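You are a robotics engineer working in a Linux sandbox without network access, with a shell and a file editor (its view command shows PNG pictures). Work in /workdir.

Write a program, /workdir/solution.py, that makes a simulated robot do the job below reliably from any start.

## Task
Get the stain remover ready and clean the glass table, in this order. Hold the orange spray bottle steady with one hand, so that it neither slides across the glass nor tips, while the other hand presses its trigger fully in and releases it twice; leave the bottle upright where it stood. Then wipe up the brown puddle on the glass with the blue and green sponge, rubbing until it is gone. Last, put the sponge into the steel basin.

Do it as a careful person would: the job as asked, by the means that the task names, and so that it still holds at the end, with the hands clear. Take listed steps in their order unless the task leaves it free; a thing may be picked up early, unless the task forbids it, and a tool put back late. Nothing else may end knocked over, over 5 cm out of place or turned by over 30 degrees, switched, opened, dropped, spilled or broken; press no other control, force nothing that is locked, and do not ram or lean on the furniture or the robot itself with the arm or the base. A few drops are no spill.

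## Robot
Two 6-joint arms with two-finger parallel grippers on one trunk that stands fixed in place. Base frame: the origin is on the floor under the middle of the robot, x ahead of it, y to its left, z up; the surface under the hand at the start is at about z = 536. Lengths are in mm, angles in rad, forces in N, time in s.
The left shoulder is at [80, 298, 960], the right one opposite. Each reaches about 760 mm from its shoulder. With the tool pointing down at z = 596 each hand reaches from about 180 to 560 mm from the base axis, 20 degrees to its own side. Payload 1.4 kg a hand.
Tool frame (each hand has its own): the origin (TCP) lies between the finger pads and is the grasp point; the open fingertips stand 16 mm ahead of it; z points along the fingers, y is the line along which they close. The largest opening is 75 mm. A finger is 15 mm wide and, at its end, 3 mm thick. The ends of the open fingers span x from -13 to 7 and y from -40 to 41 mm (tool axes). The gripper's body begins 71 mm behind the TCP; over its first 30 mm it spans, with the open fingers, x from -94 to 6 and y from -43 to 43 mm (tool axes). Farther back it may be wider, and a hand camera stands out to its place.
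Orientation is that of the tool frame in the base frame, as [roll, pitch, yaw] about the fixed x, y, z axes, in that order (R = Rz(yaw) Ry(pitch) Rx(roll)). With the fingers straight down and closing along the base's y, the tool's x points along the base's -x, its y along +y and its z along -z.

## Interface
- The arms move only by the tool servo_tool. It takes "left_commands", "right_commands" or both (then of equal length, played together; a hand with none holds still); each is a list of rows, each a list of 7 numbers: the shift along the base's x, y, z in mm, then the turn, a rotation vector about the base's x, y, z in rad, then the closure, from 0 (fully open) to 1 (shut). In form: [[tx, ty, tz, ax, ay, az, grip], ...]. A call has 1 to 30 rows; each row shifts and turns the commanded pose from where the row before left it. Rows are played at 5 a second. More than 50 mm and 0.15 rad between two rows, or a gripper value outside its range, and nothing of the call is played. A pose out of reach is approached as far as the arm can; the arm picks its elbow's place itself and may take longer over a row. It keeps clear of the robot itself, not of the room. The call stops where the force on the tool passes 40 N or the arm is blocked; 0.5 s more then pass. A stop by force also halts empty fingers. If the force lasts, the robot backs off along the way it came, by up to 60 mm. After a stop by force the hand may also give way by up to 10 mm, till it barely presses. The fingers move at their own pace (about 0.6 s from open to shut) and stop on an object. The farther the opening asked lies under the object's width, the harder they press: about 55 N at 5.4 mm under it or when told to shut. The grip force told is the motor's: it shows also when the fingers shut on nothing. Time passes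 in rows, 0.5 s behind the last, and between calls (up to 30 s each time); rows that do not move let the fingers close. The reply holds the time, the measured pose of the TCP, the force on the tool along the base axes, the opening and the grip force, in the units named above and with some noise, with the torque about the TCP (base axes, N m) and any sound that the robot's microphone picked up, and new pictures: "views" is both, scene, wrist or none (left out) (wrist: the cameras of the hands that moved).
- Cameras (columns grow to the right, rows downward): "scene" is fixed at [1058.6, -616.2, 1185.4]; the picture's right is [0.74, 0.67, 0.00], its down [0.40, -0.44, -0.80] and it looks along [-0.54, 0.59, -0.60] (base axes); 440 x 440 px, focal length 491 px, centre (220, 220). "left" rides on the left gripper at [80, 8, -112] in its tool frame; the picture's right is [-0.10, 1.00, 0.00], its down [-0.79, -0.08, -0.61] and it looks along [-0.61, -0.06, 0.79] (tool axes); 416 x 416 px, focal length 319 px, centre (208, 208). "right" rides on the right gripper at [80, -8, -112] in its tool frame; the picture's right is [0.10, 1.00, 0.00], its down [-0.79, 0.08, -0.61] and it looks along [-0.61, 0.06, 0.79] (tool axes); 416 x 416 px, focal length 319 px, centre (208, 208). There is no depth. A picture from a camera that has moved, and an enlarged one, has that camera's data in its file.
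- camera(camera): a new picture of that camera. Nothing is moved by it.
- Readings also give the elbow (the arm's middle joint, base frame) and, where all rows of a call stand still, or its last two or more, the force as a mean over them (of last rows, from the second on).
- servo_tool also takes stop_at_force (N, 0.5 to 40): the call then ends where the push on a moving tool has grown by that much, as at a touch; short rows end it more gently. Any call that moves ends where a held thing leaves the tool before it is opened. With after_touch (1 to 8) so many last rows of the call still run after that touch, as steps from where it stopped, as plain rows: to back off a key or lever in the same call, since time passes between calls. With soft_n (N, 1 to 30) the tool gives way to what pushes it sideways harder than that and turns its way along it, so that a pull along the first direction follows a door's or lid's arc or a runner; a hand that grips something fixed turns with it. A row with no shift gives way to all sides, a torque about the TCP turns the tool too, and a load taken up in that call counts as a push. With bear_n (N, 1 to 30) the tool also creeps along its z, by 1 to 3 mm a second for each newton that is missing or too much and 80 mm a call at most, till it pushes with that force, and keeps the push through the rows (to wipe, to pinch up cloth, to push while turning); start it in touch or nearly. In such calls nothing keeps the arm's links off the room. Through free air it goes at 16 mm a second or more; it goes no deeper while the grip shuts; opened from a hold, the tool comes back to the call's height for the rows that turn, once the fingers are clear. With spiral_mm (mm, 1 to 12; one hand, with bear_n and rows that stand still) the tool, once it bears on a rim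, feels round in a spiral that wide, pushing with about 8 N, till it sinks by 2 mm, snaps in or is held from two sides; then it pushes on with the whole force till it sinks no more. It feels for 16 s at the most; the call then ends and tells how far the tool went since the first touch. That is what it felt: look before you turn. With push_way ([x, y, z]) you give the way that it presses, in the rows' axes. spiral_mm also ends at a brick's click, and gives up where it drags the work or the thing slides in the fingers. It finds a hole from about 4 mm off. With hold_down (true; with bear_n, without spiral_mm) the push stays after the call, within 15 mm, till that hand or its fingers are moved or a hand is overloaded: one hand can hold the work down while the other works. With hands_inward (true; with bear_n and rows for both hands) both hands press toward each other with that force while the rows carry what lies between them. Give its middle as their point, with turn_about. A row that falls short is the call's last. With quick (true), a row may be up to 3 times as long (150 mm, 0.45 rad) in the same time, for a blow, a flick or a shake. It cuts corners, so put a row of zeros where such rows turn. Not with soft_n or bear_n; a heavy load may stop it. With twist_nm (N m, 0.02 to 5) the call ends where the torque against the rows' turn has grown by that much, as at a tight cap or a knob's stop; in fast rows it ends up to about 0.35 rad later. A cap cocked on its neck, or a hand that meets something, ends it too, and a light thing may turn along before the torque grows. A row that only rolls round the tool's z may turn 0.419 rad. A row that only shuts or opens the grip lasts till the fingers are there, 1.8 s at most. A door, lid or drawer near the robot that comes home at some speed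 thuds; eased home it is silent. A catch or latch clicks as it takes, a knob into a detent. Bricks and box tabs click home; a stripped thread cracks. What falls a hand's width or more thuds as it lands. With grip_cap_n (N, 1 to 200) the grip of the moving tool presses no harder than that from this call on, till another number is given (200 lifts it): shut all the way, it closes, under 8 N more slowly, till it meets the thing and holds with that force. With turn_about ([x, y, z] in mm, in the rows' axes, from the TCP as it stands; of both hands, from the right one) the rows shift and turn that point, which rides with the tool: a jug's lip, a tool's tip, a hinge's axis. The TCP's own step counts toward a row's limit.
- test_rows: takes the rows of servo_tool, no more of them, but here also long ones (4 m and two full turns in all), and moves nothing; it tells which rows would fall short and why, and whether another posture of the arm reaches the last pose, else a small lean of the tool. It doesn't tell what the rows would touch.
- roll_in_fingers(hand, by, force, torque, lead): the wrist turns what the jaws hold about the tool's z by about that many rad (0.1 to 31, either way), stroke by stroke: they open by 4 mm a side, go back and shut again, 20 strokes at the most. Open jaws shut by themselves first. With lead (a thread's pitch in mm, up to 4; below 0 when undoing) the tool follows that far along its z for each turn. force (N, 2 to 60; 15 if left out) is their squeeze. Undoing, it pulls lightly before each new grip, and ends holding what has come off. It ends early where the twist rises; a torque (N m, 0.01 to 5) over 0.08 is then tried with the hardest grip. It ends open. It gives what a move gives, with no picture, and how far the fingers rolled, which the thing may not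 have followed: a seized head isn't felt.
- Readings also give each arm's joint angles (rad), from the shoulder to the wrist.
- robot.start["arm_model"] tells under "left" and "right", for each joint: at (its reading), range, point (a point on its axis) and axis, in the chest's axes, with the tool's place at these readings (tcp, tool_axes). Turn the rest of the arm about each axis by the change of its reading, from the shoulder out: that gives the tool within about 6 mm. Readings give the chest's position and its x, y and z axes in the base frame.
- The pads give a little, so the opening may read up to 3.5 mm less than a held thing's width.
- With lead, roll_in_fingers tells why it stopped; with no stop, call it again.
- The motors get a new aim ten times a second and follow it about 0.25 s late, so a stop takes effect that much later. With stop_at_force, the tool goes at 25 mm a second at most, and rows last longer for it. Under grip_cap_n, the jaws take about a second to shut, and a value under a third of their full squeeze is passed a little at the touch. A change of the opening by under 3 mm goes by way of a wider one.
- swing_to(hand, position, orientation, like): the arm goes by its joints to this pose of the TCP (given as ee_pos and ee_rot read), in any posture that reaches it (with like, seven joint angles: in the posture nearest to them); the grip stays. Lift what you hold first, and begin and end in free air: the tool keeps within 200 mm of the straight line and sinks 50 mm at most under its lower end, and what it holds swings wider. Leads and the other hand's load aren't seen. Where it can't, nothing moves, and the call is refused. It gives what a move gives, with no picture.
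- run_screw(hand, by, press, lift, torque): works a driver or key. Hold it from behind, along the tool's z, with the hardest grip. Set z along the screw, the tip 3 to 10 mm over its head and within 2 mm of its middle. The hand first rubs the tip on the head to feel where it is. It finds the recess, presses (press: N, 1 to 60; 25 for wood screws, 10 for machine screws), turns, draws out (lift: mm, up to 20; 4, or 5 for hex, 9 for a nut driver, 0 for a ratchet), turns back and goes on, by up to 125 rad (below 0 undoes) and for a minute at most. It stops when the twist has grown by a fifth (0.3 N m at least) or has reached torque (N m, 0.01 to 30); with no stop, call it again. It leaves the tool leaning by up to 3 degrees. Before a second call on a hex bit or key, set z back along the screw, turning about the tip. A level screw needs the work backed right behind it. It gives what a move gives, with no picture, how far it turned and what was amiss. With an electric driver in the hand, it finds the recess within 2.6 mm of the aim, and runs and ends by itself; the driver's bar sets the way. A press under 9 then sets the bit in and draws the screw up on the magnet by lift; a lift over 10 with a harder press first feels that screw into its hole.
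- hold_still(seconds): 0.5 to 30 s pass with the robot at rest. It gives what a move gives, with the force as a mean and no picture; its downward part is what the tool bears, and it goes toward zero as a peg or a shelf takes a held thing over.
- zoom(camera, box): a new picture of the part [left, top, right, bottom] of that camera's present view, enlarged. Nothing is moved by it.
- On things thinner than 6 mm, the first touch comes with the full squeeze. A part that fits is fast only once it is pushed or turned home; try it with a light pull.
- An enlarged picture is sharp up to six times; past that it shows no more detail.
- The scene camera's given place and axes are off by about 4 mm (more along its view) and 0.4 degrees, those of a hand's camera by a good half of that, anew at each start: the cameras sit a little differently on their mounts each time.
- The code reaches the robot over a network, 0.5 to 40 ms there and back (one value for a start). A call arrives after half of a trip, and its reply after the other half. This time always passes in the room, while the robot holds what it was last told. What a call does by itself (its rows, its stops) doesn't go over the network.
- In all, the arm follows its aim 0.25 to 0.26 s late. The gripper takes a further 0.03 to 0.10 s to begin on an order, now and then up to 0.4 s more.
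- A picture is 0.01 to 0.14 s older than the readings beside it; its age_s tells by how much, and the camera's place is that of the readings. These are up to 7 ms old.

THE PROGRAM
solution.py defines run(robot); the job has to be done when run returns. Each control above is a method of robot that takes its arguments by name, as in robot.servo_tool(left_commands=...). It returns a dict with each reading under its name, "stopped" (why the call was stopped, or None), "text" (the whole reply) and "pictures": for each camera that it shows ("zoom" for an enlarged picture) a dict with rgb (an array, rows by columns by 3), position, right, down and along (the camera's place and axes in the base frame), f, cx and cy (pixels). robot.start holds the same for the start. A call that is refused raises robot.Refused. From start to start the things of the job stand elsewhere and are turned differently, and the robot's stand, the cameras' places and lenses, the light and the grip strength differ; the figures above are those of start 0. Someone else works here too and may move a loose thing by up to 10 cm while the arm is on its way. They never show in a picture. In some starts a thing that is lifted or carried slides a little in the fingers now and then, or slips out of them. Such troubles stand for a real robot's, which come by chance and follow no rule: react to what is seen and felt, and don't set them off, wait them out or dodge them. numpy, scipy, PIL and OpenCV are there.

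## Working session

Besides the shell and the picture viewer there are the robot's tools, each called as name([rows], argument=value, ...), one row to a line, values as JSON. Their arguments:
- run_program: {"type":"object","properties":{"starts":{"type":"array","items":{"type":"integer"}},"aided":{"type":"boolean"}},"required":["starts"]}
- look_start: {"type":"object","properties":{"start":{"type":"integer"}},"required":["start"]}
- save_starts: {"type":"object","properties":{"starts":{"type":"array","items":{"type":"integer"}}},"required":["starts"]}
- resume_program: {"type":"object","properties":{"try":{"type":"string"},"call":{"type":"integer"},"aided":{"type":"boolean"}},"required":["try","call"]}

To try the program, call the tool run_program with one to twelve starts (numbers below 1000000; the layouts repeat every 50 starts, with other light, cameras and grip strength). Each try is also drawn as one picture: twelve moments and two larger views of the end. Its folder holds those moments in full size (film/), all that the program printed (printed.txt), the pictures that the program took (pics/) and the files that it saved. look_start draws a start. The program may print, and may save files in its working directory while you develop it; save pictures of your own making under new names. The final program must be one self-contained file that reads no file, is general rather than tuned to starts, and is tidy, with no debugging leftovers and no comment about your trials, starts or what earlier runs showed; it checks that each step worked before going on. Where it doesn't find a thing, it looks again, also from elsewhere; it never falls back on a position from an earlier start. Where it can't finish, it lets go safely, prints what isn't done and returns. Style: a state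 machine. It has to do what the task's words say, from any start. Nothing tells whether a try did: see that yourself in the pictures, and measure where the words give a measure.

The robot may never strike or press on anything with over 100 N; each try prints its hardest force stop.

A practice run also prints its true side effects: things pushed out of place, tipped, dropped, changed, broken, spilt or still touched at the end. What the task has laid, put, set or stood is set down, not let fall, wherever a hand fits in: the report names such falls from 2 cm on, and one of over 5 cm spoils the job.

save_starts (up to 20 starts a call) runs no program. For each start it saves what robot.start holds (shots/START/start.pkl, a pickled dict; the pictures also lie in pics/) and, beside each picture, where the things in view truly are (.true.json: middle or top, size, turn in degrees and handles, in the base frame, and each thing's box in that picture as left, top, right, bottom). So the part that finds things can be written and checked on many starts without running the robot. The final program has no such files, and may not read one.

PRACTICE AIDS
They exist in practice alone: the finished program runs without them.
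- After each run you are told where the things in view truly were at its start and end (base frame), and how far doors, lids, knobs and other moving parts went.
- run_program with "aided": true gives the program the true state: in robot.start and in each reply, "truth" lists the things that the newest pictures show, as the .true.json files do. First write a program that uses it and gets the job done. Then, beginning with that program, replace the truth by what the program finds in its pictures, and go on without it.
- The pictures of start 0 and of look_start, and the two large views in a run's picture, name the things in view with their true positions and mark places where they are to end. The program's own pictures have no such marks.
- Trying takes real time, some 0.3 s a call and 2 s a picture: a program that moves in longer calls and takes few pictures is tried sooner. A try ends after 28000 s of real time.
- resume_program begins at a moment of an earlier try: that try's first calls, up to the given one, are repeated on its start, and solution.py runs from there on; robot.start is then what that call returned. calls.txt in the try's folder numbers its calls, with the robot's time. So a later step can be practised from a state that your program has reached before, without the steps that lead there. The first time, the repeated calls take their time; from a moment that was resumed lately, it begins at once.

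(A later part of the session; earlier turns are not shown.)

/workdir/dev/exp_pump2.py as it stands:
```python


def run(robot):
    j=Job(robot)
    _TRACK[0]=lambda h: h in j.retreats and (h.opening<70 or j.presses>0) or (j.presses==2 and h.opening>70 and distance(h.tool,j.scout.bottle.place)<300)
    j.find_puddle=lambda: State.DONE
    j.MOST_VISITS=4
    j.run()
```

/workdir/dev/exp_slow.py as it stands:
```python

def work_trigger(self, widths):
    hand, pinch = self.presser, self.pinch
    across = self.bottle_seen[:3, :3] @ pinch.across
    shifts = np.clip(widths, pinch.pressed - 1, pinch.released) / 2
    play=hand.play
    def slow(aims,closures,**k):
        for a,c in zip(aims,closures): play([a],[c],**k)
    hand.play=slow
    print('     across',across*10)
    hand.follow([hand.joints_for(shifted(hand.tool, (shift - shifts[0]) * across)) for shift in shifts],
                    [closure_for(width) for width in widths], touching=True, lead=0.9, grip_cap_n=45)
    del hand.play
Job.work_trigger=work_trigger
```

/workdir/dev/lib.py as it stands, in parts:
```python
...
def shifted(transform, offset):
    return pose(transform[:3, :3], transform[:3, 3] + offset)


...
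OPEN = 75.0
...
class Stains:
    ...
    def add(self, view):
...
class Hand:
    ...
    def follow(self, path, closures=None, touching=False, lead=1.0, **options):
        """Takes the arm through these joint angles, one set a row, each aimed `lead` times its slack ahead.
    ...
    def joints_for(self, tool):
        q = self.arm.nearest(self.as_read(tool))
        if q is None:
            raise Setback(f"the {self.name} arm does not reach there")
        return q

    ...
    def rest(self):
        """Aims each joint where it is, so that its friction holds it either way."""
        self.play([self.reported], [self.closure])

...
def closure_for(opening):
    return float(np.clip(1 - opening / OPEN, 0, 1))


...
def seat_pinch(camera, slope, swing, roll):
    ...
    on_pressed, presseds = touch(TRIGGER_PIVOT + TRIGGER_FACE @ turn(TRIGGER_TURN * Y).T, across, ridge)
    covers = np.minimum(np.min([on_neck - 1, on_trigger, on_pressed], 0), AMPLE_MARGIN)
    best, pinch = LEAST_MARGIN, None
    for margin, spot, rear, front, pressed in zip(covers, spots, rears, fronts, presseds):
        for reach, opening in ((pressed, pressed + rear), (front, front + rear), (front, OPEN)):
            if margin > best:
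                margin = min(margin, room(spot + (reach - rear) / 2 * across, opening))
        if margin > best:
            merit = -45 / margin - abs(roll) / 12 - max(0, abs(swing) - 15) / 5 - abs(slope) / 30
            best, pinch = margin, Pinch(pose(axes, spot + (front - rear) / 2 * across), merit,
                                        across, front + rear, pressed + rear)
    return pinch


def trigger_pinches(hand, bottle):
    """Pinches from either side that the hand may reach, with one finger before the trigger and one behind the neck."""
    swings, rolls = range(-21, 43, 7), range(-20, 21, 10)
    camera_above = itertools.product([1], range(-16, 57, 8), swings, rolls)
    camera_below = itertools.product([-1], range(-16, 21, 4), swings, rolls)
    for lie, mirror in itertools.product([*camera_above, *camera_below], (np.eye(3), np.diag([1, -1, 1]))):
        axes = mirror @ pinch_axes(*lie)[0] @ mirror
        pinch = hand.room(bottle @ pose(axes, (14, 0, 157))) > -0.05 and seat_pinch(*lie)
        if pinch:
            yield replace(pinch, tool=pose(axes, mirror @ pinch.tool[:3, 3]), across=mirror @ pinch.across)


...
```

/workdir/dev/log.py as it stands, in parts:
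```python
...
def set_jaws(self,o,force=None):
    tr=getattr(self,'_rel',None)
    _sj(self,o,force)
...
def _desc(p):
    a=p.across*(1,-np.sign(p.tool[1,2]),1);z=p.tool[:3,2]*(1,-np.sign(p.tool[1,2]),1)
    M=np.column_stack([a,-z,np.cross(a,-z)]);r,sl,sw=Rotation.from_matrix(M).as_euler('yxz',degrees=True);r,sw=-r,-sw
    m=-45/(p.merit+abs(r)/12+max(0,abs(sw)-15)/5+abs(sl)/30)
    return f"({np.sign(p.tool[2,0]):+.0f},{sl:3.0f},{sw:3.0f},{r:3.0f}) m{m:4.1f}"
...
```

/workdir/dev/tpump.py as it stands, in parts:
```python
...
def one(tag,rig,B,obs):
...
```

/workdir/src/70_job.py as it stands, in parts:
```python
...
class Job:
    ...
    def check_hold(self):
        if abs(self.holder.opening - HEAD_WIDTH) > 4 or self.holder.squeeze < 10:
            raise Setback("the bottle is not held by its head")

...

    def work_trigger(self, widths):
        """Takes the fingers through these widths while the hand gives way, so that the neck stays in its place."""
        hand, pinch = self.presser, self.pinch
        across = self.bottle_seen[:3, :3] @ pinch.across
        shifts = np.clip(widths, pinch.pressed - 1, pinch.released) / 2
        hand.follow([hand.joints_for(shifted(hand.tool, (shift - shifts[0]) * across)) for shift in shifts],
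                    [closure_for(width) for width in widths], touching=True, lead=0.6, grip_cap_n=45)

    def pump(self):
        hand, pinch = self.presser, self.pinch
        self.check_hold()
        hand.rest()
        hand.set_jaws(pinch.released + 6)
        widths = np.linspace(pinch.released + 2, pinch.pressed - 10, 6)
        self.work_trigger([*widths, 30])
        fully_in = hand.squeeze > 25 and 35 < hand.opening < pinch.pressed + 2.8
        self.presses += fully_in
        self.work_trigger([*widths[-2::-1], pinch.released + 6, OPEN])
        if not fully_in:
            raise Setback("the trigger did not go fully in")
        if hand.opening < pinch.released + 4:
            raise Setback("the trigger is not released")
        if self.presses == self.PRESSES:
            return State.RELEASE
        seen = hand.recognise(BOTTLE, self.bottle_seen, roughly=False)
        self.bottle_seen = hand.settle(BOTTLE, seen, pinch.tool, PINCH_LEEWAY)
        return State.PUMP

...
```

run_program(starts=[22,24,5], aided=true)

```text
start 22: the program crashed; ended at 61 s after 57 calls; force stops 0; side effects: spray is still touched; spray trigger is still touched; sponge was laid on the spill, not wiped over it; picture: runs/029_start22/film.png
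truly, at the start (base frame, mm): small spray bottle middle [562.0, 96.0, 648.0], turned 57.0 degrees; small spray bottle trigger middle [545.0, 71.0, 716.0], turned to -0.0 degrees (shut 0.0, open 20.0); sponge middle [455.0, 252.0, 552.0]; steel basin middle [535.0, -279.0, 575.0], turned 144.0 degrees
truly, at the end (base frame, mm): small spray bottle middle [563.0, 97.0, 648.0], turned 56.0 degrees; small spray bottle trigger middle [548.0, 74.0, 716.0], turned to 8.2 degrees (shut 0.0, open 20.0); sponge middle [455.0, 252.0, 552.0]; steel basin middle [535.0, -279.0, 575.0], turned 144.0 degrees
truly, parts that move: small spray bottle trigger turns from 0 (shut) to 20 (open) degrees: -0 at the start, -0 to 8.2 on the way, 8.2 at the end
Traceback (most recent call last):
  File "solution.py", line 1986, in run
    j.run()
    ~~~~~^^
  File "solution.py", line 1577, in run
    state = steps[state]()
  File "solution.py", line 1900, in g
    try: return f(self,*a,**k)
                ~^^^^^^^^^^^^^
  File "solution.py", line 1739, in pump
    self.work_trigger([*widths, 30])
    ~~~~~~~~~~~~~~~~~^^^^^^^^^^^^^^^
  File "solution.py", line 1997, in work_trigger
    hand.follow([hand.joints_for(shifted(hand.tool, (shift - shifts[0]) * across)) for shift in shifts],
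    ~~~~~~~~~~~^^^^^^^^^^^^^^^^^^^^^^^^^^^^^^^^^^^^^^^^^^^^^^^^^^^^^^^^^^^^^^^^^^^^^^^^^^^^^^^^^^^^^^^^^
  File "solution.py", line 900, in follow
    self.play([self.arm.tool(aim) for aim in aims], closures or [self.closure] * len(aims), **options)
    ~~~~~~~~~^^^^^^^^^^^^^^^^^^^^^^^^^^^^^^^^^^^^^^^^^^^^^^^^^^^^^^^^^^^^^^^^^^^^^^^^^^^^^^^^^^^^^^^^^
  File "solution.py", line 1994, in slow
    for a,c in zip(aims,closures): play([a],[c],**k)
                                   ~~~~^^^^^^^^^^^^^
  File "solution.py", line 885, in play
    self.play(*zip(*steps[first + int(eased[1]) - 1:]), retries - 1, **options)
    ~~~~~~~~~^^^^^^^^^^^^^^^^^^^^^^^^^^^^^^^^^^^^^^^^^^^^^^^^^^^^^^^^^^^^^^^^^^
TypeError: work_trigger.<locals>.slow() takes 2 positional arguments but 3 were given

start 24: the program ran to its end; ended at 124 s after 138 calls; force stops 0; side effects: sponge was laid on the spill, not wiped over it; picture: runs/029_start24/film.png
truly, at the start (base frame, mm): small spray bottle middle [449.0, -118.0, 648.0], turned -81.0 degrees; small spray bottle trigger middle [444.0, -88.0, 716.0], turned to -0.0 degrees (shut 0.0, open 20.0); sponge middle [540.0, 151.0, 552.0]; steel basin middle [659.0, -270.0, 575.0], turned -125.0 degrees
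truly, at the end (base frame, mm): small spray bottle middle [449.0, -120.0, 648.0], turned -79.0 degrees; small spray bottle trigger middle [443.0, -90.0, 716.0], turned to -0.0 degrees (shut 0.0, open 20.0); sponge middle [540.0, 151.0, 552.0]; steel basin middle [659.0, -270.0, 575.0], turned -125.0 degrees
truly, parts that move: small spray bottle trigger turns from 0 (shut) to 20 (open) degrees: -0 at the start, -0 to 20 on the way, -0 at the end
Not done: the puddle is not gone; the sponge is not in the basin.

start 5: the program crashed; ended at 62 s after 50 calls; force stops 0; side effects: spray is still touched; spray trigger is still touched; sponge was laid on the spill, not wiped over it; picture: runs/029_start5/film.png
truly, at the start (base frame, mm): small spray bottle middle [508.0, -33.0, 648.0], turned -51.0 degrees; small spray bottle trigger middle [489.0, -9.0, 716.0], turned to -0.0 degrees (shut 0.0, open 20.0); sponge middle [537.0, 186.0, 552.0]; steel basin middle [678.0, -243.0, 575.0], turned 69.0 degrees
truly, at the end (base frame, mm): small spray bottle middle [508.0, -32.0, 648.0], turned -51.0 degrees; small spray bottle trigger middle [490.0, -9.0, 716.0], turned to 3.8 degrees (shut 0.0, open 20.0); sponge middle [537.0, 186.0, 552.0]; steel basin middle [678.0, -243.0, 575.0], turned 69.0 degrees
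truly, parts that move: small spray bottle trigger turns from 0 (shut) to 20 (open) degrees: -0 at the start, -0 to 3.8 on the way, 3.8 at the end
Traceback (most recent call last):
  File "solution.py", line 1986, in run
    j.run()
    ~~~~~^^
  File "solution.py", line 1577, in run
    state = steps[state]()
  File "solution.py", line 1900, in g
    try: return f(self,*a,**k)
                ~^^^^^^^^^^^^^
  File "solution.py", line 1739, in pump
    self.work_trigger([*widths, 30])
    ~~~~~~~~~~~~~~~~~^^^^^^^^^^^^^^^
  File "solution.py", line 1997, in work_trigger
    hand.follow([hand.joints_for(shifted(hand.tool, (shift - shifts[0]) * across)) for shift in shifts],
    ~~~~~~~~~~~^^^^^^^^^^^^^^^^^^^^^^^^^^^^^^^^^^^^^^^^^^^^^^^^^^^^^^^^^^^^^^^^^^^^^^^^^^^^^^^^^^^^^^^^^
  File "solution.py", line 900, in follow
    self.play([self.arm.tool(aim) for aim in aims], closures or [self.closure] * len(aims), **options)
    ~~~~~~~~~^^^^^^^^^^^^^^^^^^^^^^^^^^^^^^^^^^^^^^^^^^^^^^^^^^^^^^^^^^^^^^^^^^^^^^^^^^^^^^^^^^^^^^^^^
  File "solution.py", line 1994, in slow
    for a,c in zip(aims,closures): play([a],[c],**k)
                                   ~~~~^^^^^^^^^^^^^
  File "solution.py", line 885, in play
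    self.play(*zip(*steps[first + int(eased[1]) - 1:]), retries - 1, **options)
    ~~~~~~~~~^^^^^^^^^^^^^^^^^^^^^^^^^^^^^^^^^^^^^^^^^^^^^^^^^^^^^^^^^^^^^^^^^^
TypeError: work_trigger.<locals>.slow() takes 2 positional arguments but 3 were given
```

```bash
cd /workdir; for s in 22 5 24; do echo == $s; grep -A70 "reach_trigger" runs/029_start$s/log.txt | grep -v "see " | cut -c1-200 | sed -n '2,46p'; done
```

```text
== 22
     home right [  9.8   1.4 139.6] z [-0.35, 0.92, -0.14] (-1,  8, 21,-10) m 7.4 room0.24 gap19
     miss [ 0.5  1.2 -1.1] [ 0.5 -0.   0.1]
    B[563.0, 96.0, 648.0] 56.0 0
[47] t=55 pump
       ~49 right rows3 B[563.0, 96.0, 648.0] 56.0 0 trig-0.0 open67.2 0.1 L[564.5, 94.2, 760.2] [3.3, -2.5, 1.0] R[546.4, 107.2, 694.2] [-1.6, -1.1, 1.8]
     across [-2.3 -9.6 -1.8]
       ~50 right rows1 B[563.0, 96.0, 648.0] 56.0 0 trig-0.0 open61.9 0.0 L[564.5, 94.5, 760.2] [3.7, -1.8, 0.7] R[545.7, 106.7, 693.0] [-3.4, -2.3, 2.1]
       ~51 right rows1 B[563.0, 96.0, 648.0] 56.0 0 trig5.2 open56.7 8.3 L[564.5, 94.6, 760.3] [4.0, -2.1, -0.3] R[546.4, 107.9, 692.1] [-6.2, -8.4, 5.2]
   ! call 52 stopped in row 1 (right hand): the held thing left the tool; the commanded pose is now the measured one
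       ~52 right rows1 B[563.0, 97.0, 648.0] 56.0 0 trig8.2 open54.9 8.4 L[564.6, 94.5, 760.4] [-0.1, 1.1, -0.2] R[546.9, 110.3, 693.2] [2.9, 3.1, 0.1]
    B[563.0, 97.0, 648.0] 56.0 0
== 5
     home left [  8.3  -5.2 139.2] z [-0.36, -0.93, -0.07] (-1,  4, 21,-10) m 7.5 room0.25 gap20
     miss [-0.8  0.1 -0.1] [-0.2 -0.1  0. ]
    B[509.0, -32.0, 648.0] -51.0 0
[42] t=57 pump
       ~44 left rows3 B[509.0, -32.0, 648.0] -51.0 0 trig-0.0 open66.1 0.0 L[505.2, -34.2, 685.3] [0.7, 1.1, -0.8] R[510.3, -22.9, 760.1] [3.5, 3.7, -0.1]
     across [-3.2  9.3 -1.7]
       ~45 left rows1 B[509.0, -32.0, 648.0] -51.0 0 trig-0.0 open62.0 0.1 L[505.1, -34.5, 685.4] [0.1, -0.7, -1.3] R[510.3, -22.9, 760.1] [2.6, 4.0, -0.5]
   ! call 46 stopped in row 1 (left hand): the held thing left the tool; the commanded pose is now the measured one
       ~46 left rows1 B[508.0, -32.0, 648.0] -51.0 0 trig3.8 open57.4 6.7 L[505.8, -36.5, 685.2] [-0.4, -2.2, 0.4] R[509.9, -22.7, 760.0] [-2.3, -1.1, 0.6]
    B[508.0, -32.0, 648.0] -51.0 0
== 24
     home right [ 11.3  -1.  168.4] z [-0.64, -0.71, -0.28] (+1, 16, 42, 20) m 5.9 room0.22 gap24
     miss [0.6 1.1 0.4] [ 0.2 -0.4 -0.3]
    B[449.0, -118.0, 648.0] -81.0 0
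[49] t=64 pump
       ~51 right rows3 B[449.0, -118.0, 648.0] -81.0 0 trig-0.0 open62.0 0.0 L[447.1, -127.5, 761.3] [-1.2, 0.7, 0.0] R[467.2, -118.2, 698.6] [-0.3, 0.9, 0.0]
     across [6.1 7.2 3.3]
       ~52 right rows1 B[449.0, -118.0, 648.0] -81.0 0 trig-0.0 open58.1 0.1 L[447.1, -127.5, 761.2] [0.0, 0.5, -0.1] R[467.4, -117.5, 698.8] [-0.5, -0.8, 0.3]
       ~53 right rows1 B[449.0, -118.0, 648.0] -80.0 0 trig-0.0 open55.5 12.9 L[447.9, -127.4, 761.1] [-1.5, 1.1, 0.4] R[467.3, -117.7, 699.8] [3.7, 2.5, 0.2]
       ~54 right rows1 B[448.0, -118.0, 648.0] -79.0 0 trig9.5 open52.6 29.4 L[448.1, -127.5, 761.1] [-1.8, -0.8, -0.2] R[466.5, -119.0, 698.8] [2.3, 3.5, 0.0]
       ~55 right rows1 B[448.0, -119.0, 649.0] -78.0 0 trig14.9 open50.4 38.7 L[448.5, -127.7, 761.5] [-1.8, -1.0, -0.1] R[466.0, -119.9, 698.2] [3.0, 2.8, 0.8]
       ~56 right rows1 B[448.0, -119.0, 649.0] -78.0 0 trig15.2 open50.3 38.1 L[448.5, -127.8, 761.5] [-1.8, -0.7, 0.5] R[465.9, -119.5, 698.2] [2.7, 4.2, 0.7]
       ~57 right rows1 B[448.0, -119.0, 649.0] -77.0 0 trig15.4 open50.0 37.7 L[448.5, -127.8, 761.5] [-1.5, -1.1, 0.3] R[465.9, -119.5, 698.2] [2.8, 3.9, 0.1]
       ~58 right rows1 B[448.0, -119.0, 649.0] -77.0 0 trig15.5 open50.0 37.8 L[448.5, -127.9, 761.5] [-1.6, -1.5, 0.0] R[465.8, -119.6, 698.2] [3.6, 4.2, 0.1]
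     across [6.1 7.2 3.3]
       ~59 right rows1 B[449.0, -119.0, 649.0] -77.0 0 trig19.0 open48.3 39.4 L[449.0, -127.7, 761.4] [-0.4, -1.3, 0.4] R[466.4, -119.5, 697.1] [0.7, 3.4, 0.2]
       ~60 right rows1 B[449.0, -119.0, 649.0] -77.0 0 trig17.0 open48.2 25.0 L[448.8, -127.7, 761.4] [-0.3, -1.1, -0.2] R[466.1, -119.3, 697.0] [1.5, 0.9, 0.0]
       ~61 right rows1 B[449.0, -119.0, 648.0] -78.0 0 trig3.2 open51.6 18.7 L[448.6, -127.6, 761.3] [-1.5, -0.6, 0.6] R[467.2, -118.9, 697.3] [1.2, 1.7, -0.2]
       ~62 right rows1 B[449.0, -119.0, 648.0] -78.0 0 trig-0.0 open54.0 0.9 L[448.6, -127.3, 761.3] [-0.4, -0.8, -0.7] R[468.0, -117.5, 698.0] [-0.6, -1.3, 0.1]
       ~63 right rows1 B[449.0, -119.0, 648.0] -79.0 0 trig-0.0 open58.4 0.1 L[448.3, -127.4, 761.3] [0.4, -0.3, -0.2] R[469.0, -116.5, 698.6] [-1.3, -0.7, 0.2]
       ~64 right rows1 B[449.0, -119.0, 648.0] -79.0 0 trig-0.0 open62.1 0.1 L[448.3, -127.4, 761.3] [0.0, -1.6, 0.0] R[470.2, -115.8, 699.2] [-0.1, 0.1, -0.7]
       ~65 right rows1 B[449.0, -119.0, 648.0] -79.0 0 trig-0.0 open74.7 0.0 L[448.3, -127.4, 761.3] [-0.2, -0.1, -1.1] R[469.5, -116.1, 699.0] [-0.9, -0.3, -0.7]
       ~67 right rows1 B[449.0, -119.0, 648.0] -79.0 0 trig-0.0 open74.7 0.1 L[448.2, -127.5, 761.3] [0.7, -0.6, -0.4] R[465.9, -118.3, 696.3] [0.9, -1.6, -1.3]
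       ~68 right rows1 B[449.0, -119.0, 648.0] -79.0 0 trig-0.0 open74.7 0.1 L[448.2, -127.4, 761.3] [-0.9, -0.3, -0.2] R[469.8, -115.4, 697.9] [-1.9, -0.7, 4.6]
       ~69 right rows1 B[449.0, -119.0, 648.0] -79.0 0 trig-0.0 open74.7 0.0 L[448.2, -127.4, 761.3] [0.7, -0.5, -0.4] R[466.7, -117.2, 696.7] [0.6, -0.4, -0.8]
    B[449.0, -119.0, 648.0] -79.0 0
[70] t=84 pump
       ~71 right rows1 B[449.0, -119.0, 648.0] -79.0 0 trig-0.0 open74.7 0.0 L[448.2, -127.4, 761.3] [-0.7, -0.3, 0.4] R[467.7, -117.2, 697.0] [-0.4, 0.8, -0.4]
       ~72 right rows3 B[449.0, -119.0, 648.0] -79.0 0 trig-0.0 open62.0 0.1 L[448.2, -127.4, 761.3] [0.3, -1.1, 0.1] R[467.3, -117.2, 696.9] [0.8, -0.6, -1.0]
     across [5.8 7.4 3.4]
       ~73 right rows1 B[449.0, -119.0, 648.0] -79.0 0 trig-0.0 open58.1 0.0 L[448.1, -127.4, 761.3] [-0.3, -0.7, 0.7] R[467.6, -117.6, 696.9] [0.5, -0.8, 0.3]
       ~74 right rows1 B[449.0, -119.0, 648.0] -78.0 0 trig1.2 open55.9 17.8 L[448.6, -127.4, 761.3] [0.1, -1.4, -0.3] R[467.9, -117.7, 697.1] [1.8, 3.9, 0.7]
       ~75 right rows1 B[449.0, -119.0, 649.0] -77.0 1 trig11.0 open52.5 28.2 L[448.2, -127.8, 761.3] [-2.1, -1.6, -0.4] R[466.6, -118.3, 696.0] [1.8, 1.8, -0.2]
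       ~76 right rows1 B[449.0, -120.0, 649.0] -77.0 1 trig18.4 open48.5 33.5 L[447.4, -129.2, 761.4] [-1.9, -1.6, 0.4] R[465.1, -120.0, 694.4] [3.8, 3.6, -0.2]
       ~77 right rows1 B[448.0, -120.0, 649.0] -76.0 1 trig20.0 open47.9 40.7 L[447.1, -129.6, 761.5] [-2.3, -1.5, 0.2] R[464.7, -120.3, 694.1] [2.5, 1.8, 1.7]
       ~78 right rows1 B[448.0, -120.0, 649.0] -76.0 1 trig20.0 open47.9 40.4 L[447.1, -129.6, 761.5] [-1.2, -1.5, -0.2] R[464.7, -120.3, 694.1] [2.1, 2.8, 0.4]
       ~79 right rows1 B[448.0, -120.0, 649.0] -76.0 1 trig20.0 open47.9 40.4 L[447.1, -129.7, 761.5] [-1.7, -1.7, 0.3] R[464.6, -120.3, 694.1] [2.5, 2.4, 0.1]
     across [5.8 7.4 3.4]
       ~80 right rows1 B[448.0, -120.0, 649.0] -76.0 1 trig20.0 open46.7 35.4 L[447.1, -129.7, 761.5] [-1.2, -1.0, 0.0] R[464.7, -120.7, 693.8] [1.2, 1.6, -0.2]
       ~81 right rows1 B[447.0, -120.0, 649.0] -78.0 0 trig12.3 open49.6 27.2 L[447.3, -128.9, 761.3] [-1.8, -1.5, 0.5] R[465.2, -120.1, 692.4] [1.7, 2.9, 0.3]
       ~82 right rows1 B[448.0, -120.0, 648.0] -77.0 0 trig9.2 open50.5 22.8 L[447.8, -128.6, 761.4] [-1.6, -0.6, 0.3] R[466.2, -119.7, 692.8] [0.2, 2.8, 0.0]
       ~83 right rows1 B[448.0, -120.0, 648.0] -78.0 0 trig-0.0 open53.6 1.1 L[447.6, -128.8, 761.5] [-0.4, -0.6, 0.2] R[465.9, -117.8, 692.4] [-0.7, -0.7, -0.3]
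       ~84 right rows1 B[448.0, -120.0, 649.0] -79.0 0 trig-0.0 open57.9 0.0 L[447.4, -128.8, 761.5] [-0.4, -1.0, -0.2] R[467.0, -116.8, 693.8] [-0.3, -1.0, 0.8]
       ~85 right rows1 B[448.0, -120.0, 649.0] -79.0 0 trig-0.0 open61.8 0.0 L[447.4, -128.8, 761.5] [-1.1, -0.3, -0.7] R[468.3, -115.9, 694.7] [0.4, 0.4, -1.1]
       ~86 right rows1 B[448.0, -120.0, 649.0] -79.0 0 trig-0.0 open74.7 0.1 L[447.4, -128.8, 761.5] [-1.4, -1.1, 1.0] R[467.3, -116.9, 694.0] [-0.1, -0.9, -1.6]
    B[448.0, -120.0, 649.0] -79.0 0
```

```bash
cd /workdir; sed -i 's/def slow(aims,closures,\*\*k):/def slow(aims,closures,r=4,**k):/; s/play(\[a\],\[c\],\*\*k)/play([a],[c],r,**k)/' dev/exp_slow.py; sed -i 's/swings, rolls = range(-21, 43, 7)/swings, rolls = range(-21, 36, 7)/; s|max(0, abs(swing) - 15) / 5|(swing / 15) ** 2|' src/60_grasps.py; sed -i 's|max(0,abs(sw)-15)/5|(sw/15)**2|' dev/log.py dev/tpump.py;  ./build.sh src/[0-9]* dev/log.py dev/exp_pump2.py dev/exp_slow.py; cd dev; cat ../src/[0-9]* > lib.py; (OMP_NUM_THREADS=1 python3 -W ignore tpump.py > /tmp/tp.txt 2>&1 &)
```

```text
(no output)
```

run_program(starts=[22,5], aided=true)

```text
start 22: the program ran to its end; ended at 114 s after 148 calls; force stops 0; side effects: sponge was laid on the spill, not wiped over it; picture: runs/030_start22/film.png
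truly, at the start (base frame, mm): small spray bottle middle [562.0, 96.0, 648.0], turned 57.0 degrees; small spray bottle trigger middle [545.0, 71.0, 716.0], turned to -0.0 degrees (shut 0.0, open 20.0); sponge middle [455.0, 252.0, 552.0]; steel basin middle [535.0, -279.0, 575.0], turned 144.0 degrees
truly, at the end (base frame, mm): small spray bottle middle [565.0, 99.0, 648.0], turned 56.0 degrees; small spray bottle trigger middle [548.0, 73.0, 716.0], turned to -0.0 degrees (shut 0.0, open 20.0); sponge middle [455.0, 252.0, 552.0]; steel basin middle [535.0, -279.0, 575.0], turned 144.0 degrees
truly, parts that move: small spray bottle trigger turns from 0 (shut) to 20 (open) degrees: -0 at the start, -0 to 20 on the way, -0 at the end
Not done: the puddle is not gone; the sponge is not in the basin.

start 5: the program ran to its end; ended at 123 s after 145 calls; force stops 0; side effects: sponge was laid on the spill, not wiped over it; picture: runs/030_start5/film.png
truly, at the start (base frame, mm): small spray bottle middle [508.0, -33.0, 648.0], turned -51.0 degrees; small spray bottle trigger middle [489.0, -9.0, 716.0], turned to -0.0 degrees (shut 0.0, open 20.0); sponge middle [537.0, 186.0, 552.0]; steel basin middle [678.0, -243.0, 575.0], turned 69.0 degrees
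truly, at the end (base frame, mm): small spray bottle middle [517.0, -40.0, 648.0], turned -51.0 degrees; small spray bottle trigger middle [498.0, -16.0, 716.0], turned to -0.0 degrees (shut 0.0, open 20.0); sponge middle [537.0, 186.0, 552.0]; steel basin middle [678.0, -243.0, 575.0], turned 69.0 degrees
truly, parts that move: small spray bottle trigger turns from 0 (shut) to 20 (open) degrees: -0 at the start, -0 to 20 on the way, -0 at the end
Not done: the puddle is not gone; the sponge is not in the basin.
```

```bash
cd /workdir; for s in 22 5; do echo == $s; grep -A70 "reach_trigger" runs/030_start$s/log.txt | grep -v "see " | cut -c1-170 | sed -n '2,26p'; done; cat /tmp/tp.txt
```

```text
== 22
     home right [  9.8   1.4 139.6] z [-0.35, 0.92, -0.14] (-1,  8, 21,-10) m 7.4 room0.25 gap15
     miss [-1.1  1.1 -0.3] [ 0.4  0.  -0.1]
    B[561.0, 96.0, 648.0] 57.0 0
[50] t=54 pump
       ~52 right rows3 B[561.0, 96.0, 648.0] 57.0 0 trig-0.0 open67.2 0.0 L[560.7, 92.3, 750.5] [2.1, -1.3, 0.6] R[545.1, 106.1, 693.6] [-2.6, -3.5, 3.0]
     across [-2.4 -9.5 -1.8]
       ~53 right rows1 B[561.0, 96.0, 648.0] 57.0 0 trig-0.0 open62.3 0.3 L[560.7, 92.4, 750.5] [2.3, -1.7, 0.6] R[544.6, 106.3, 693.6] [-1.4, -0.5, -0.1]
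   ! call 54 stopped in row 1 (right hand): the held thing left the tool; the commanded pose is now the measured one
       ~54 right rows1 B[561.0, 96.0, 648.0] 56.0 0 trig-0.0 open60.5 5.8 L[560.9, 93.1, 750.5] [-0.2, 1.5, 0.8] R[545.6, 106.0, 693.0] [-3.2, 0.8, 1.8]
       ~55 right rows1 B[561.0, 96.0, 648.0] 56.0 0 trig4.9 open57.3 6.3 L[561.1, 93.0, 750.6] [0.7, 0.1, 0.3] R[545.0, 108.2, 692.8] [-5.2, -5.9, 5.2]
       ~56 right rows1 B[561.0, 96.0, 648.0] 56.0 0 trig10.6 open53.9 7.9 L[561.1, 93.0, 750.5] [1.3, -0.5, -0.1] R[545.3, 110.4, 692.5] [-5.7, -8.6, 6.6]
       ~57 right rows1 B[561.0, 96.0, 648.0] 56.0 0 trig17.0 open49.4 8.1 L[561.2, 92.9, 750.6] [-0.9, 0.6, 0.4] R[546.3, 112.6, 693.1] [4.4, 5.0, -0.5]
       ~58 right rows1 B[561.0, 96.0, 648.0] 56.0 0 trig20.0 open46.8 26.1 L[561.1, 92.9, 750.6] [1.3, -0.4, 0.5] R[546.3, 113.4, 693.0] [-0.5, -1.3, 0.7]
       ~59 right rows1 B[561.0, 96.0, 648.0] 56.0 0 trig20.0 open46.3 40.8 L[561.1, 92.9, 750.6] [0.7, 0.1, 0.6] R[546.2, 113.5, 693.0] [-2.9, -3.8, 1.5]
       ~60 right rows1 B[561.0, 96.0, 648.0] 56.0 0 trig20.0 open46.3 40.8 L[561.1, 92.9, 750.6] [1.0, -0.4, -0.1] R[546.2, 113.5, 693.0] [-3.1, -5.1, 2.7]
     across [-2.4 -9.5 -1.8]
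       ~61 right rows1 B[561.0, 96.0, 648.0] 56.0 0 trig20.0 open47.0 21.7 L[561.1, 92.9, 750.6] [0.4, -0.8, -0.3] R[546.4, 113.5, 693.3] [-0.6, -1.3, 1.1]
       ~62 right rows1 B[563.0, 98.0, 648.0] 56.0 0 trig15.2 open49.7 7.9 L[561.9, 93.7, 750.5] [0.4, 0.2, 0.7] R[546.2, 114.3, 692.1] [1.8, 3.0, 1.1]
       ~63 right rows1 B[563.0, 98.0, 648.0] 57.0 0 trig8.8 open53.8 6.2 L[561.8, 93.6, 750.5] [-0.1, 0.6, -0.1] R[546.0, 111.3, 692.4] [4.3, 5.5, 0.8]
       ~64 right rows1 B[563.0, 98.0, 648.0] 57.0 0 trig1.9 open58.6 3.8 L[562.0, 94.0, 750.5] [0.2, 0.0, -0.8] R[545.5, 109.4, 692.0] [5.1, 6.6, -0.1]
       ~65 right rows1 B[563.0, 98.0, 648.0] 57.0 0 trig-0.0 open62.7 0.0 L[562.0, 94.0, 750.5] [0.5, 1.0, -0.4] R[544.0, 107.5, 689.8] [4.2, 4.9, -5.2]
       ~66 right rows1 B[563.0, 98.0, 648.0] 57.0 0 trig-0.0 open66.9 0.1 L[562.0, 94.0, 750.5] [0.7, 1.0, 0.0] R[544.3, 107.7, 690.6] [0.8, 0.5, -1.0]
       ~67 right rows1 B[563.0, 98.0, 648.0] 57.0 0 trig-0.0 open74.7 0.0 L[562.0, 94.0, 750.5] [-0.1, 0.3, 0.0] R[544.3, 107.6, 690.4] [0.5, 0.1, -1.7]
       ~69 right rows1 B[563.0, 98.0, 648.0] 57.0 0 trig-0.0 open74.7 0.0 L[562.0, 94.0, 750.5] [0.6, -0.3, -0.3] R[545.4, 109.6, 692.2] [-3.2, -4.4, 3.7]
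       ~70 right rows1 B[563.0, 98.0, 648.0] 57.0 0 trig-0.0 open74.7 0.0 L[562.0, 94.0, 750.5] [-1.2, 0.6, 0.0] R[547.8, 108.3, 693.8] [3.2, 5.1, -7.2]
== 5
     home left [  8.3  -5.2 139.2] z [-0.36, -0.93, -0.07] (-1,  4, 21,-10) m 7.5 room0.24 gap20
     miss [-0.1 -0.1  1. ] [ 0.1  0.1 -0.4]
    B[509.0, -32.0, 649.0] -51.0 0
[47] t=58 pump
       ~49 left rows3 B[509.0, -32.0, 649.0] -51.0 0 trig-0.0 open66.2 0.1 L[505.7, -36.3, 684.3] [-0.4, -0.4, -0.8] R[509.8, -22.9, 758.9] [-1.5, -1.0, 0.9]
     across [-3.1  9.3 -1.7]
       ~50 left rows1 B[509.0, -32.0, 649.0] -51.0 0 trig-0.0 open62.2 0.1 L[506.1, -35.7, 684.4] [0.3, 1.1, -0.6] R[509.8, -22.9, 758.9] [-0.4, 0.1, 1.1]
   ! call 51 stopped in row 1 (left hand): the held thing left the tool; the commanded pose is now the measured one
       ~51 left rows1 B[509.0, -32.0, 649.0] -51.0 0 trig3.6 open57.4 6.5 L[506.4, -37.7, 684.6] [1.8, -1.1, -0.7] R[509.7, -22.7, 759.1] [0.4, 0.3, 0.9]
       ~52 left rows1 B[509.0, -33.0, 649.0] -51.0 0 trig1.8 open58.5 5.8 L[506.4, -36.9, 683.1] [-1.2, 0.9, 2.6] R[509.8, -22.8, 759.0] [0.2, 0.6, 0.6]
   ! call 53 stopped in row 1 (left hand): the held thing left the tool; the commanded pose is now the measured one
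       ~53 left rows1 B[509.0, -33.0, 649.0] -50.0 1 trig7.3 open54.7 8.0 L[507.4, -39.9, 683.7] [-0.5, 0.4, -0.2] R[509.9, -23.0, 759.0] [0.0, 0.4, 0.5]
       ~54 left rows1 B[509.0, -33.0, 649.0] -50.0 1 trig9.4 open53.7 8.4 L[506.8, -40.9, 683.5] [-1.7, 2.1, 3.1] R[509.8, -23.0, 759.0] [0.5, -0.6, -1.4]
   ! call 55 stopped in row 1 (left hand): the held thing left the tool; the commanded pose is now the measured one
       ~55 left rows1 B[512.0, -36.0, 648.0] -51.0 0 trig-0.0 open60.1 0.6 L[507.4, -40.6, 683.0] [-3.6, 3.8, 3.9] R[511.1, -23.8, 759.1] [0.1, -1.6, 0.9]
       ~56 left rows1 B[510.0, -35.0, 649.0] -51.0 0 trig16.9 open48.6 8.9 L[507.8, -45.6, 683.2] [-0.7, 1.1, 2.3] R[510.3, -23.3, 759.0] [-0.4, 0.1, -1.2]
       ~57 left rows1 B[510.0, -34.0, 649.0] -51.0 0 trig20.0 open46.0 17.4 L[508.0, -46.6, 683.8] [1.2, -0.3, -0.8] R[510.1, -23.1, 759.0] [0.5, 0.0, 0.3]
       ~58 left rows1 B[510.0, -34.0, 649.0] -51.0 0 trig20.0 open45.4 38.9 L[508.1, -46.7, 683.8] [1.2, -0.4, 0.7] R[510.1, -23.1, 759.0] [-0.2, 0.2, -0.2]
       ~59 left rows1 B[510.0, -34.0, 649.0] -51.0 0 trig20.0 open45.4 38.8 L[508.1, -46.7, 683.8] [2.6, -0.8, 0.3] R[510.1, -23.1, 759.0] [0.5, 0.1, 0.1]
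     across [-3.1  9.3 -1.7]
       ~60 left rows1 B[510.0, -34.0, 649.0] -51.0 0 trig20.0 open45.7 16.9 L[508.1, -47.0, 684.2] [1.0, -0.5, -0.3] R[510.1, -23.1, 759.0] [-0.9, -0.2, 0.6]
       ~61 left rows1 B[514.0, -37.0, 648.0] -51.0 0 trig14.9 open48.3 7.7 L[508.2, -49.0, 683.1] [2.6, -1.8, -0.3] R[512.7, -25.0, 758.7] [0.6, -0.9, -1.4]
       ~62 left rows1 B[514.0, -37.0, 649.0] -51.0 0 trig7.5 open53.4 5.9 L[507.5, -45.6, 683.0] [3.0, -3.5, 0.5] R[512.7, -25.0, 758.8] [-0.5, 0.3, -0.1]
       ~63 left rows1 B[514.0, -38.0, 649.0] -51.0 0 trig0.9 open58.4 4.2 L[507.1, -43.4, 682.7] [1.7, -2.3, 0.0] R[512.9, -25.3, 758.8] [-0.2, -0.2, 0.1]
       ~64 left rows1 B[514.0, -38.0, 649.0] -51.0 0 trig-0.0 open62.6 0.2 L[506.2, -42.2, 682.5] [1.1, -2.1, -2.2] R[512.9, -25.3, 758.8] [0.3, -1.0, -0.2]
 0 [567. 165.]    3 hold r pitch  80 x -19 room0.28/0.51 | (+1, 24, -7, 10) m 7.5 room0.25/0.21 gap25 obs44 n419 t5.7 
 1 [428. -12.]  -45 hold r pitch -10 x   6 room0.49/0.42 | (+1, 32,-14, 20) m 6.7 room0.31/0.25 gap23 obs46 n2261 t5.3 
 2 [594.  60.]   -4 hold r pitch  90 x -11 room0.40/0.27 | (+1, 24,-14, 20) m 6.4 room0.14/0.24 gap22 obs33 n406 t1.6 
 3 [471. -28.]  -11 hold r pitch  20 x  -8 room0.77/0.82 | (+1, 24, -0, 10) m 7.5 room0.31/0.30 gap21 obs47 n4987 t7.5 
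 4 [542. -49.] -165 hold l pitch -50 x   9 room0.40/0.55 | (+1, 24,  7, 10) m 7.5 room0.26/0.17 gap20 obs43 n4300 t3.8 
 5 [513. -39.]  129 hold r pitch -30 x   8 room0.21/0.15 | (-1,  4, 21,-10) m 7.5 room0.24/0.15 gap19 obs40 n5164 t1.7 
 6 [565.   5.]  -87 hold r pitch -60 x   9 room0.27/0.30 | (-1,  0, 14,-10) m 7.2 room0.34/0.25 gap18 obs22 n4316 t3.7 
 7 [513. -54.]   55 hold r pitch  60 x -10 room0.84/0.84 | (-1,  8, 21,-10) m 7.4 room0.19/0.05 gap16 obs54 n3247 t1.4 
 8 [579.   6.]   10 hold r pitch  40 x  -9 room0.55/0.82 | (-1,  0,  0, 10) m 5.4 room0.29/0.21 gap23 obs32 n2584 t2.7 
 9 [602.  46.] -125 hold r pitch -50 x   9 room0.45/0.79 | (-1,  8, 21,-10) m 7.4 room0.24/0.08 gap12 obs52 n1270 t1.4 
10 [453.  27.]   42 hold r pitch  50 x -10 room1.01/0.85 | (-1,  8, 28,-10) m 6.8 room0.14/0.13 gap19 obs54 n2373 t2.3 
11 [496.  32.]  154 hold r pitch -40 x   8 room0.38/0.41 | (+1, 16, 14, -0) m 7.5 room0.16/0.10 gap28 obs38 n5031 t4.0 
12 [535.  32.]   69 hold r pitch  60 x -10 room0.82/0.77 | (-1,  8, 21,-10) m 7.4 room0.04/-0.12 gap16 obs54 n1365 t1.0 
13 [532. -88.]  147 hold r pitch -20 x   7 room0.42/0.44 | (-1,  4, 28,-10) m 7.5 room0.24/0.16 gap20 obs29 n2532 t2.1 
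14 [628. -32.]  105 hold l pitch -60 x   9 room0.15/0.39 | (-1,  0, 14,-10) m 7.2 room0.27/0.11 gap18 obs28 n1208 t2.4 
15 [369. -27.] -127 hold l pitch   0 x  -6 room0.43/0.43 | (+1, 32, 14,  0) m 7.5 room0.47/0.27 gap23 obs56 n6185 t1.8 
16 [592.  36.]  -84 hold l pitch  60 x -10 room0.39/0.46 | (-1,  4, 14, -0) m 7.0 room0.22/0.04 gap20 obs47 n4487 t1.5 
17 [536.  -2.]   56 hold r pitch  60 x -10 room0.94/0.92 | (-1,  8, 21,-10) m 7.4 room0.19/0.06 gap16 obs54 n2720 t0.6 
18 [446. -31.] -102 hold r pitch   0 x   5 room0.36/0.30 | (+1, 32, 35, -0) m 7.5 room0.26/0.41 gap24 obs56 n1888 t1.3 
19 [ 479. -123.] -142 hold r pitch -20 x   7 room1.20/1.10 | (-1, 12,  7,  0) m 4.7 room0.27/0.11 gap17 obs64 n3191 t0.8 
20 [593. 172.] -103 hold r pitch -80 x  42 room0.31/0.58 | (-1, 12,  0, 10) m 3.4 room0.09/-0.07 gap7 obs77 n13 t0.5 
21 [ 403. -117.]  -28 hold r pitch  10 x   4 room1.00/0.86 | (+1, 24, -7, 10) m 7.5 room0.22/0.31 gap22 obs41 n4997 t1.3 
22 [567. 103.] -123 hold l pitch -30 x   8 room0.05/0.00 | (-1,  8, 28,-10) m 6.8 room0.37/0.44 gap17 obs28 n891 t1.1 
23 [517.  41.]   90 hold l pitch -20 x   7 room0.32/0.33 | (-1,  4, 14, -0) m 7.0 room0.28/0.20 gap23 obs41 n4870 t1.5 
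24 [ 450. -126.]   99 hold r pitch -10 x  18 room0.62/0.48 | (+1, 32, -7,  0) m 4.7 room0.16/0.29 gap20 obs35 n1434 t1.3 
25 [636.  35.]  -49 hold l pitch  90 x -27 room0.18/0.02 | (-1, 20,  7, -0) m 3.3 room0.52/0.74 gap10 obs13 n81 t0.8 
26 [470. 156.]  -51 hold l pitch  10 x   4 room0.91/0.79 | (-1,  8, 14, -0) m 5.6 room0.26/0.09 gap22 obs54 n5893 t0.8 
27 [400. -97.]  -68 hold r pitch  10 x -15 room0.79/0.64 | (+1, 48, -7, 10) m 5.7 room0.35/0.40 gap13 obs40 n98 t1.1 
28 [559. 188.]  126 hold l pitch -20 x   7 room0.59/0.65 | (-1,  4,  0, 10) m 5.0 room0.34/0.33 gap24 obs24 n1194 t0.8 
29 [587. -36.]  153 hold r pitch -50 x   9 room0.38/0.50 | (-1,  4, 28,-10) m 7.5 room0.23/0.15 gap18 obs23 n759 t1.4 
```

```bash
cd /workdir; python3 - <<'E'
p='src/70_job.py';s=open(p).read()
old=s[s.index("    def work_trigger("):s.index("        if not fully_in:")]
s=s.replace(old,'''    def work_trigger(self, widths):
        """Takes the fingers through these widths while the hand follows, so that the neck stays in its place."""
        hand, pinch = self.presser, self.pinch
        across = self.bottle_seen[:3, :3] @ pinch.across
        now, *spans = np.clip([hand.opening, *np.add(widths, 1.5)], pinch.pressed - 1, pinch.released)
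        hand.follow([hand.joints_for(shifted(hand.tool, (span - now) / 2 * across)) for span in spans],
                    [closure_for(width) for width in widths], touching=True, lead=0.9, grip_cap_n=50)

    def pump(self):
        """One stroke, in steps of over 3 mm, since the jaws reach a nearer width by way of a wider one."""
        hand, pinch = self.presser, self.pinch
        self.check_hold()
        hand.rest()
        hand.set_jaws(pinch.released + 6)
        self.work_trigger([*np.arange(pinch.released + 1, 34, -5), 30])
        fully_in = hand.squeeze > 25 and 35 < hand.opening < pinch.pressed + 1.5
        self.presses += fully_in
        self.work_trigger([*np.arange(hand.opening + 3.5, pinch.released + 5, 5), OPEN])
''')
open(p,'w').write(s)
E
./build.sh src/[0-9]* dev/log.py dev/exp_pump2.py
```

```text
(no output)
```

run_program(starts=[22,5,24,18,13,19], aided=true)

```text
start 22: the program ran to its end; ended at 93 s after 92 calls; force stops 0; side effects: sponge was laid on the spill, not wiped over it; picture: runs/031_start22/film.png
truly, at the start (base frame, mm): small spray bottle middle [562.0, 96.0, 648.0], turned 57.0 degrees; small spray bottle trigger middle [545.0, 71.0, 716.0], turned to -0.0 degrees (shut 0.0, open 20.0); sponge middle [455.0, 252.0, 552.0]; steel basin middle [535.0, -279.0, 575.0], turned 144.0 degrees
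truly, at the end (base frame, mm): small spray bottle middle [569.0, 100.0, 648.0], turned 56.0 degrees; small spray bottle trigger middle [552.0, 74.0, 716.0], turned to -0.0 degrees (shut 0.0, open 20.0); sponge middle [455.0, 252.0, 552.0]; steel basin middle [535.0, -279.0, 575.0], turned 144.0 degrees
truly, parts that move: small spray bottle trigger turns from 0 (shut) to 20 (open) degrees: -0 at the start, -0 to 20 on the way, -0 at the end
Not done: the puddle is not gone; the sponge is not in the basin.

start 5: the program ran to its end; ended at 99 s after 95 calls; force stops 0; side effects: sponge was laid on the spill, not wiped over it; picture: runs/031_start5/film.png
truly, at the start (base frame, mm): small spray bottle middle [508.0, -33.0, 648.0], turned -51.0 degrees; small spray bottle trigger middle [489.0, -9.0, 716.0], turned to -0.0 degrees (shut 0.0, open 20.0); sponge middle [537.0, 186.0, 552.0]; steel basin middle [678.0, -243.0, 575.0], turned 69.0 degrees
truly, at the end (base frame, mm): small spray bottle middle [515.0, -37.0, 648.0], turned -51.0 degrees; small spray bottle trigger middle [495.0, -13.0, 716.0], turned to -0.0 degrees (shut 0.0, open 20.0); sponge middle [537.0, 186.0, 552.0]; steel basin middle [678.0, -243.0, 575.0], turned 69.0 degrees
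truly, parts that move: small spray bottle trigger turns from 0 (shut) to 20 (open) degrees: -0 at the start, -0 to 20 on the way, -0 at the end
Not done: the puddle is not gone; the sponge is not in the basin.

start 24: the program ran to its end; ended at 131 s after 112 calls; force stops 0; side effects: sponge was laid on the spill, not wiped over it; picture: runs/031_start24/film.png
truly, at the start (base frame, mm): small spray bottle middle [449.0, -118.0, 648.0], turned -81.0 degrees; small spray bottle trigger middle [444.0, -88.0, 716.0], turned to -0.0 degrees (shut 0.0, open 20.0); sponge middle [540.0, 151.0, 552.0]; steel basin middle [659.0, -270.0, 575.0], turned -125.0 degrees
truly, at the end (base frame, mm): small spray bottle middle [448.0, -124.0, 648.0], turned -80.0 degrees; small spray bottle trigger middle [443.0, -93.0, 716.0], turned to -0.0 degrees (shut 0.0, open 20.0); sponge middle [540.0, 151.0, 552.0]; steel basin middle [659.0, -270.0, 575.0], turned -125.0 degrees
truly, parts that move: small spray bottle trigger turns from 0 (shut) to 20 (open) degrees: -0 at the start, -0 to 20 on the way, -0 at the end
Setback while taking hold of the bottle: the right hand does not see the orange thing where it was
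Not done: the puddle is not gone; the sponge is not in the basin.

start 18: the program ran to its end; ended at 95 s after 85 calls; force stops 0; side effects: sponge was laid on the spill, not wiped over it; picture: runs/031_start18/film.png
truly, at the start (base frame, mm): small spray bottle middle [444.0, -39.0, 648.0], turned 78.0 degrees; small spray bottle trigger middle [438.0, -69.0, 716.0], turned to -0.0 degrees (shut 0.0, open 20.0); sponge middle [508.0, 146.0, 552.0]; steel basin middle [494.0, -320.0, 575.0], turned 72.0 degrees
truly, at the end (base frame, mm): small spray bottle middle [442.0, -40.0, 648.0], turned 77.0 degrees; small spray bottle trigger middle [435.0, -70.0, 716.0], turned to -0.0 degrees (shut 0.0, open 20.0); sponge middle [508.0, 146.0, 552.0]; steel basin middle [494.0, -320.0, 575.0], turned 72.0 degrees
truly, parts that move: small spray bottle trigger turns from 0 (shut) to 20 (open) degrees: -0 at the start, -0 to 20 on the way, -0 at the end
Not done: the puddle is not gone; the sponge is not in the basin.

start 13: the program ran to its end; ended at 95 s after 100 calls; force stops 0; side effects: sponge was laid on the spill, not wiped over it; picture: runs/031_start13/film.png
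truly, at the start (base frame, mm): small spray bottle middle [525.0, -83.0, 648.0], turned -33.0 degrees; small spray bottle trigger middle [499.0, -66.0, 716.0], turned to -0.0 degrees (shut 0.0, open 20.0); sponge middle [530.0, 329.0, 552.0]; steel basin middle [675.0, -295.0, 575.0], turned 59.0 degrees
truly, at the end (base frame, mm): small spray bottle middle [527.0, -93.0, 648.0], turned -35.0 degrees; small spray bottle trigger middle [502.0, -76.0, 716.0], turned to -0.0 degrees (shut 0.0, open 20.0); sponge middle [530.0, 329.0, 552.0]; steel basin middle [675.0, -295.0, 575.0], turned 59.0 degrees
truly, parts that move: small spray bottle trigger turns from 0 (shut) to 20 (open) degrees: -0 at the start, -0 to 20 on the way, -0 at the end
Not done: the puddle is not gone; the sponge is not in the basin.

start 19: the program ran to its end; ended at 92 s after 90 calls; force stops 0; side effects: sponge was laid on the spill, not wiped over it; picture: runs/031_start19/film.png
truly, at the start (base frame, mm): small spray bottle middle [472.0, -128.0, 648.0], turned 38.0 degrees; small spray bottle trigger middle [448.0, -146.0, 716.0], turned to -0.0 degrees (shut 0.0, open 20.0); sponge middle [423.0, 320.0, 552.0]; steel basin middle [713.0, -282.0, 575.0], turned 147.0 degrees
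truly, at the end (base frame, mm): small spray bottle middle [471.0, -127.0, 648.0], turned 37.0 degrees; small spray bottle trigger middle [447.0, -146.0, 716.0], turned to -0.0 degrees (shut 0.0, open 20.0); sponge middle [423.0, 320.0, 552.0]; steel basin middle [713.0, -282.0, 575.0], turned 147.0 degrees
truly, parts that move: small spray bottle trigger turns from 0 (shut) to 20 (open) degrees: -0 at the start, -0 to 20 on the way, -0 at the end
Not done: the puddle is not gone; the sponge is not in the basin.
```

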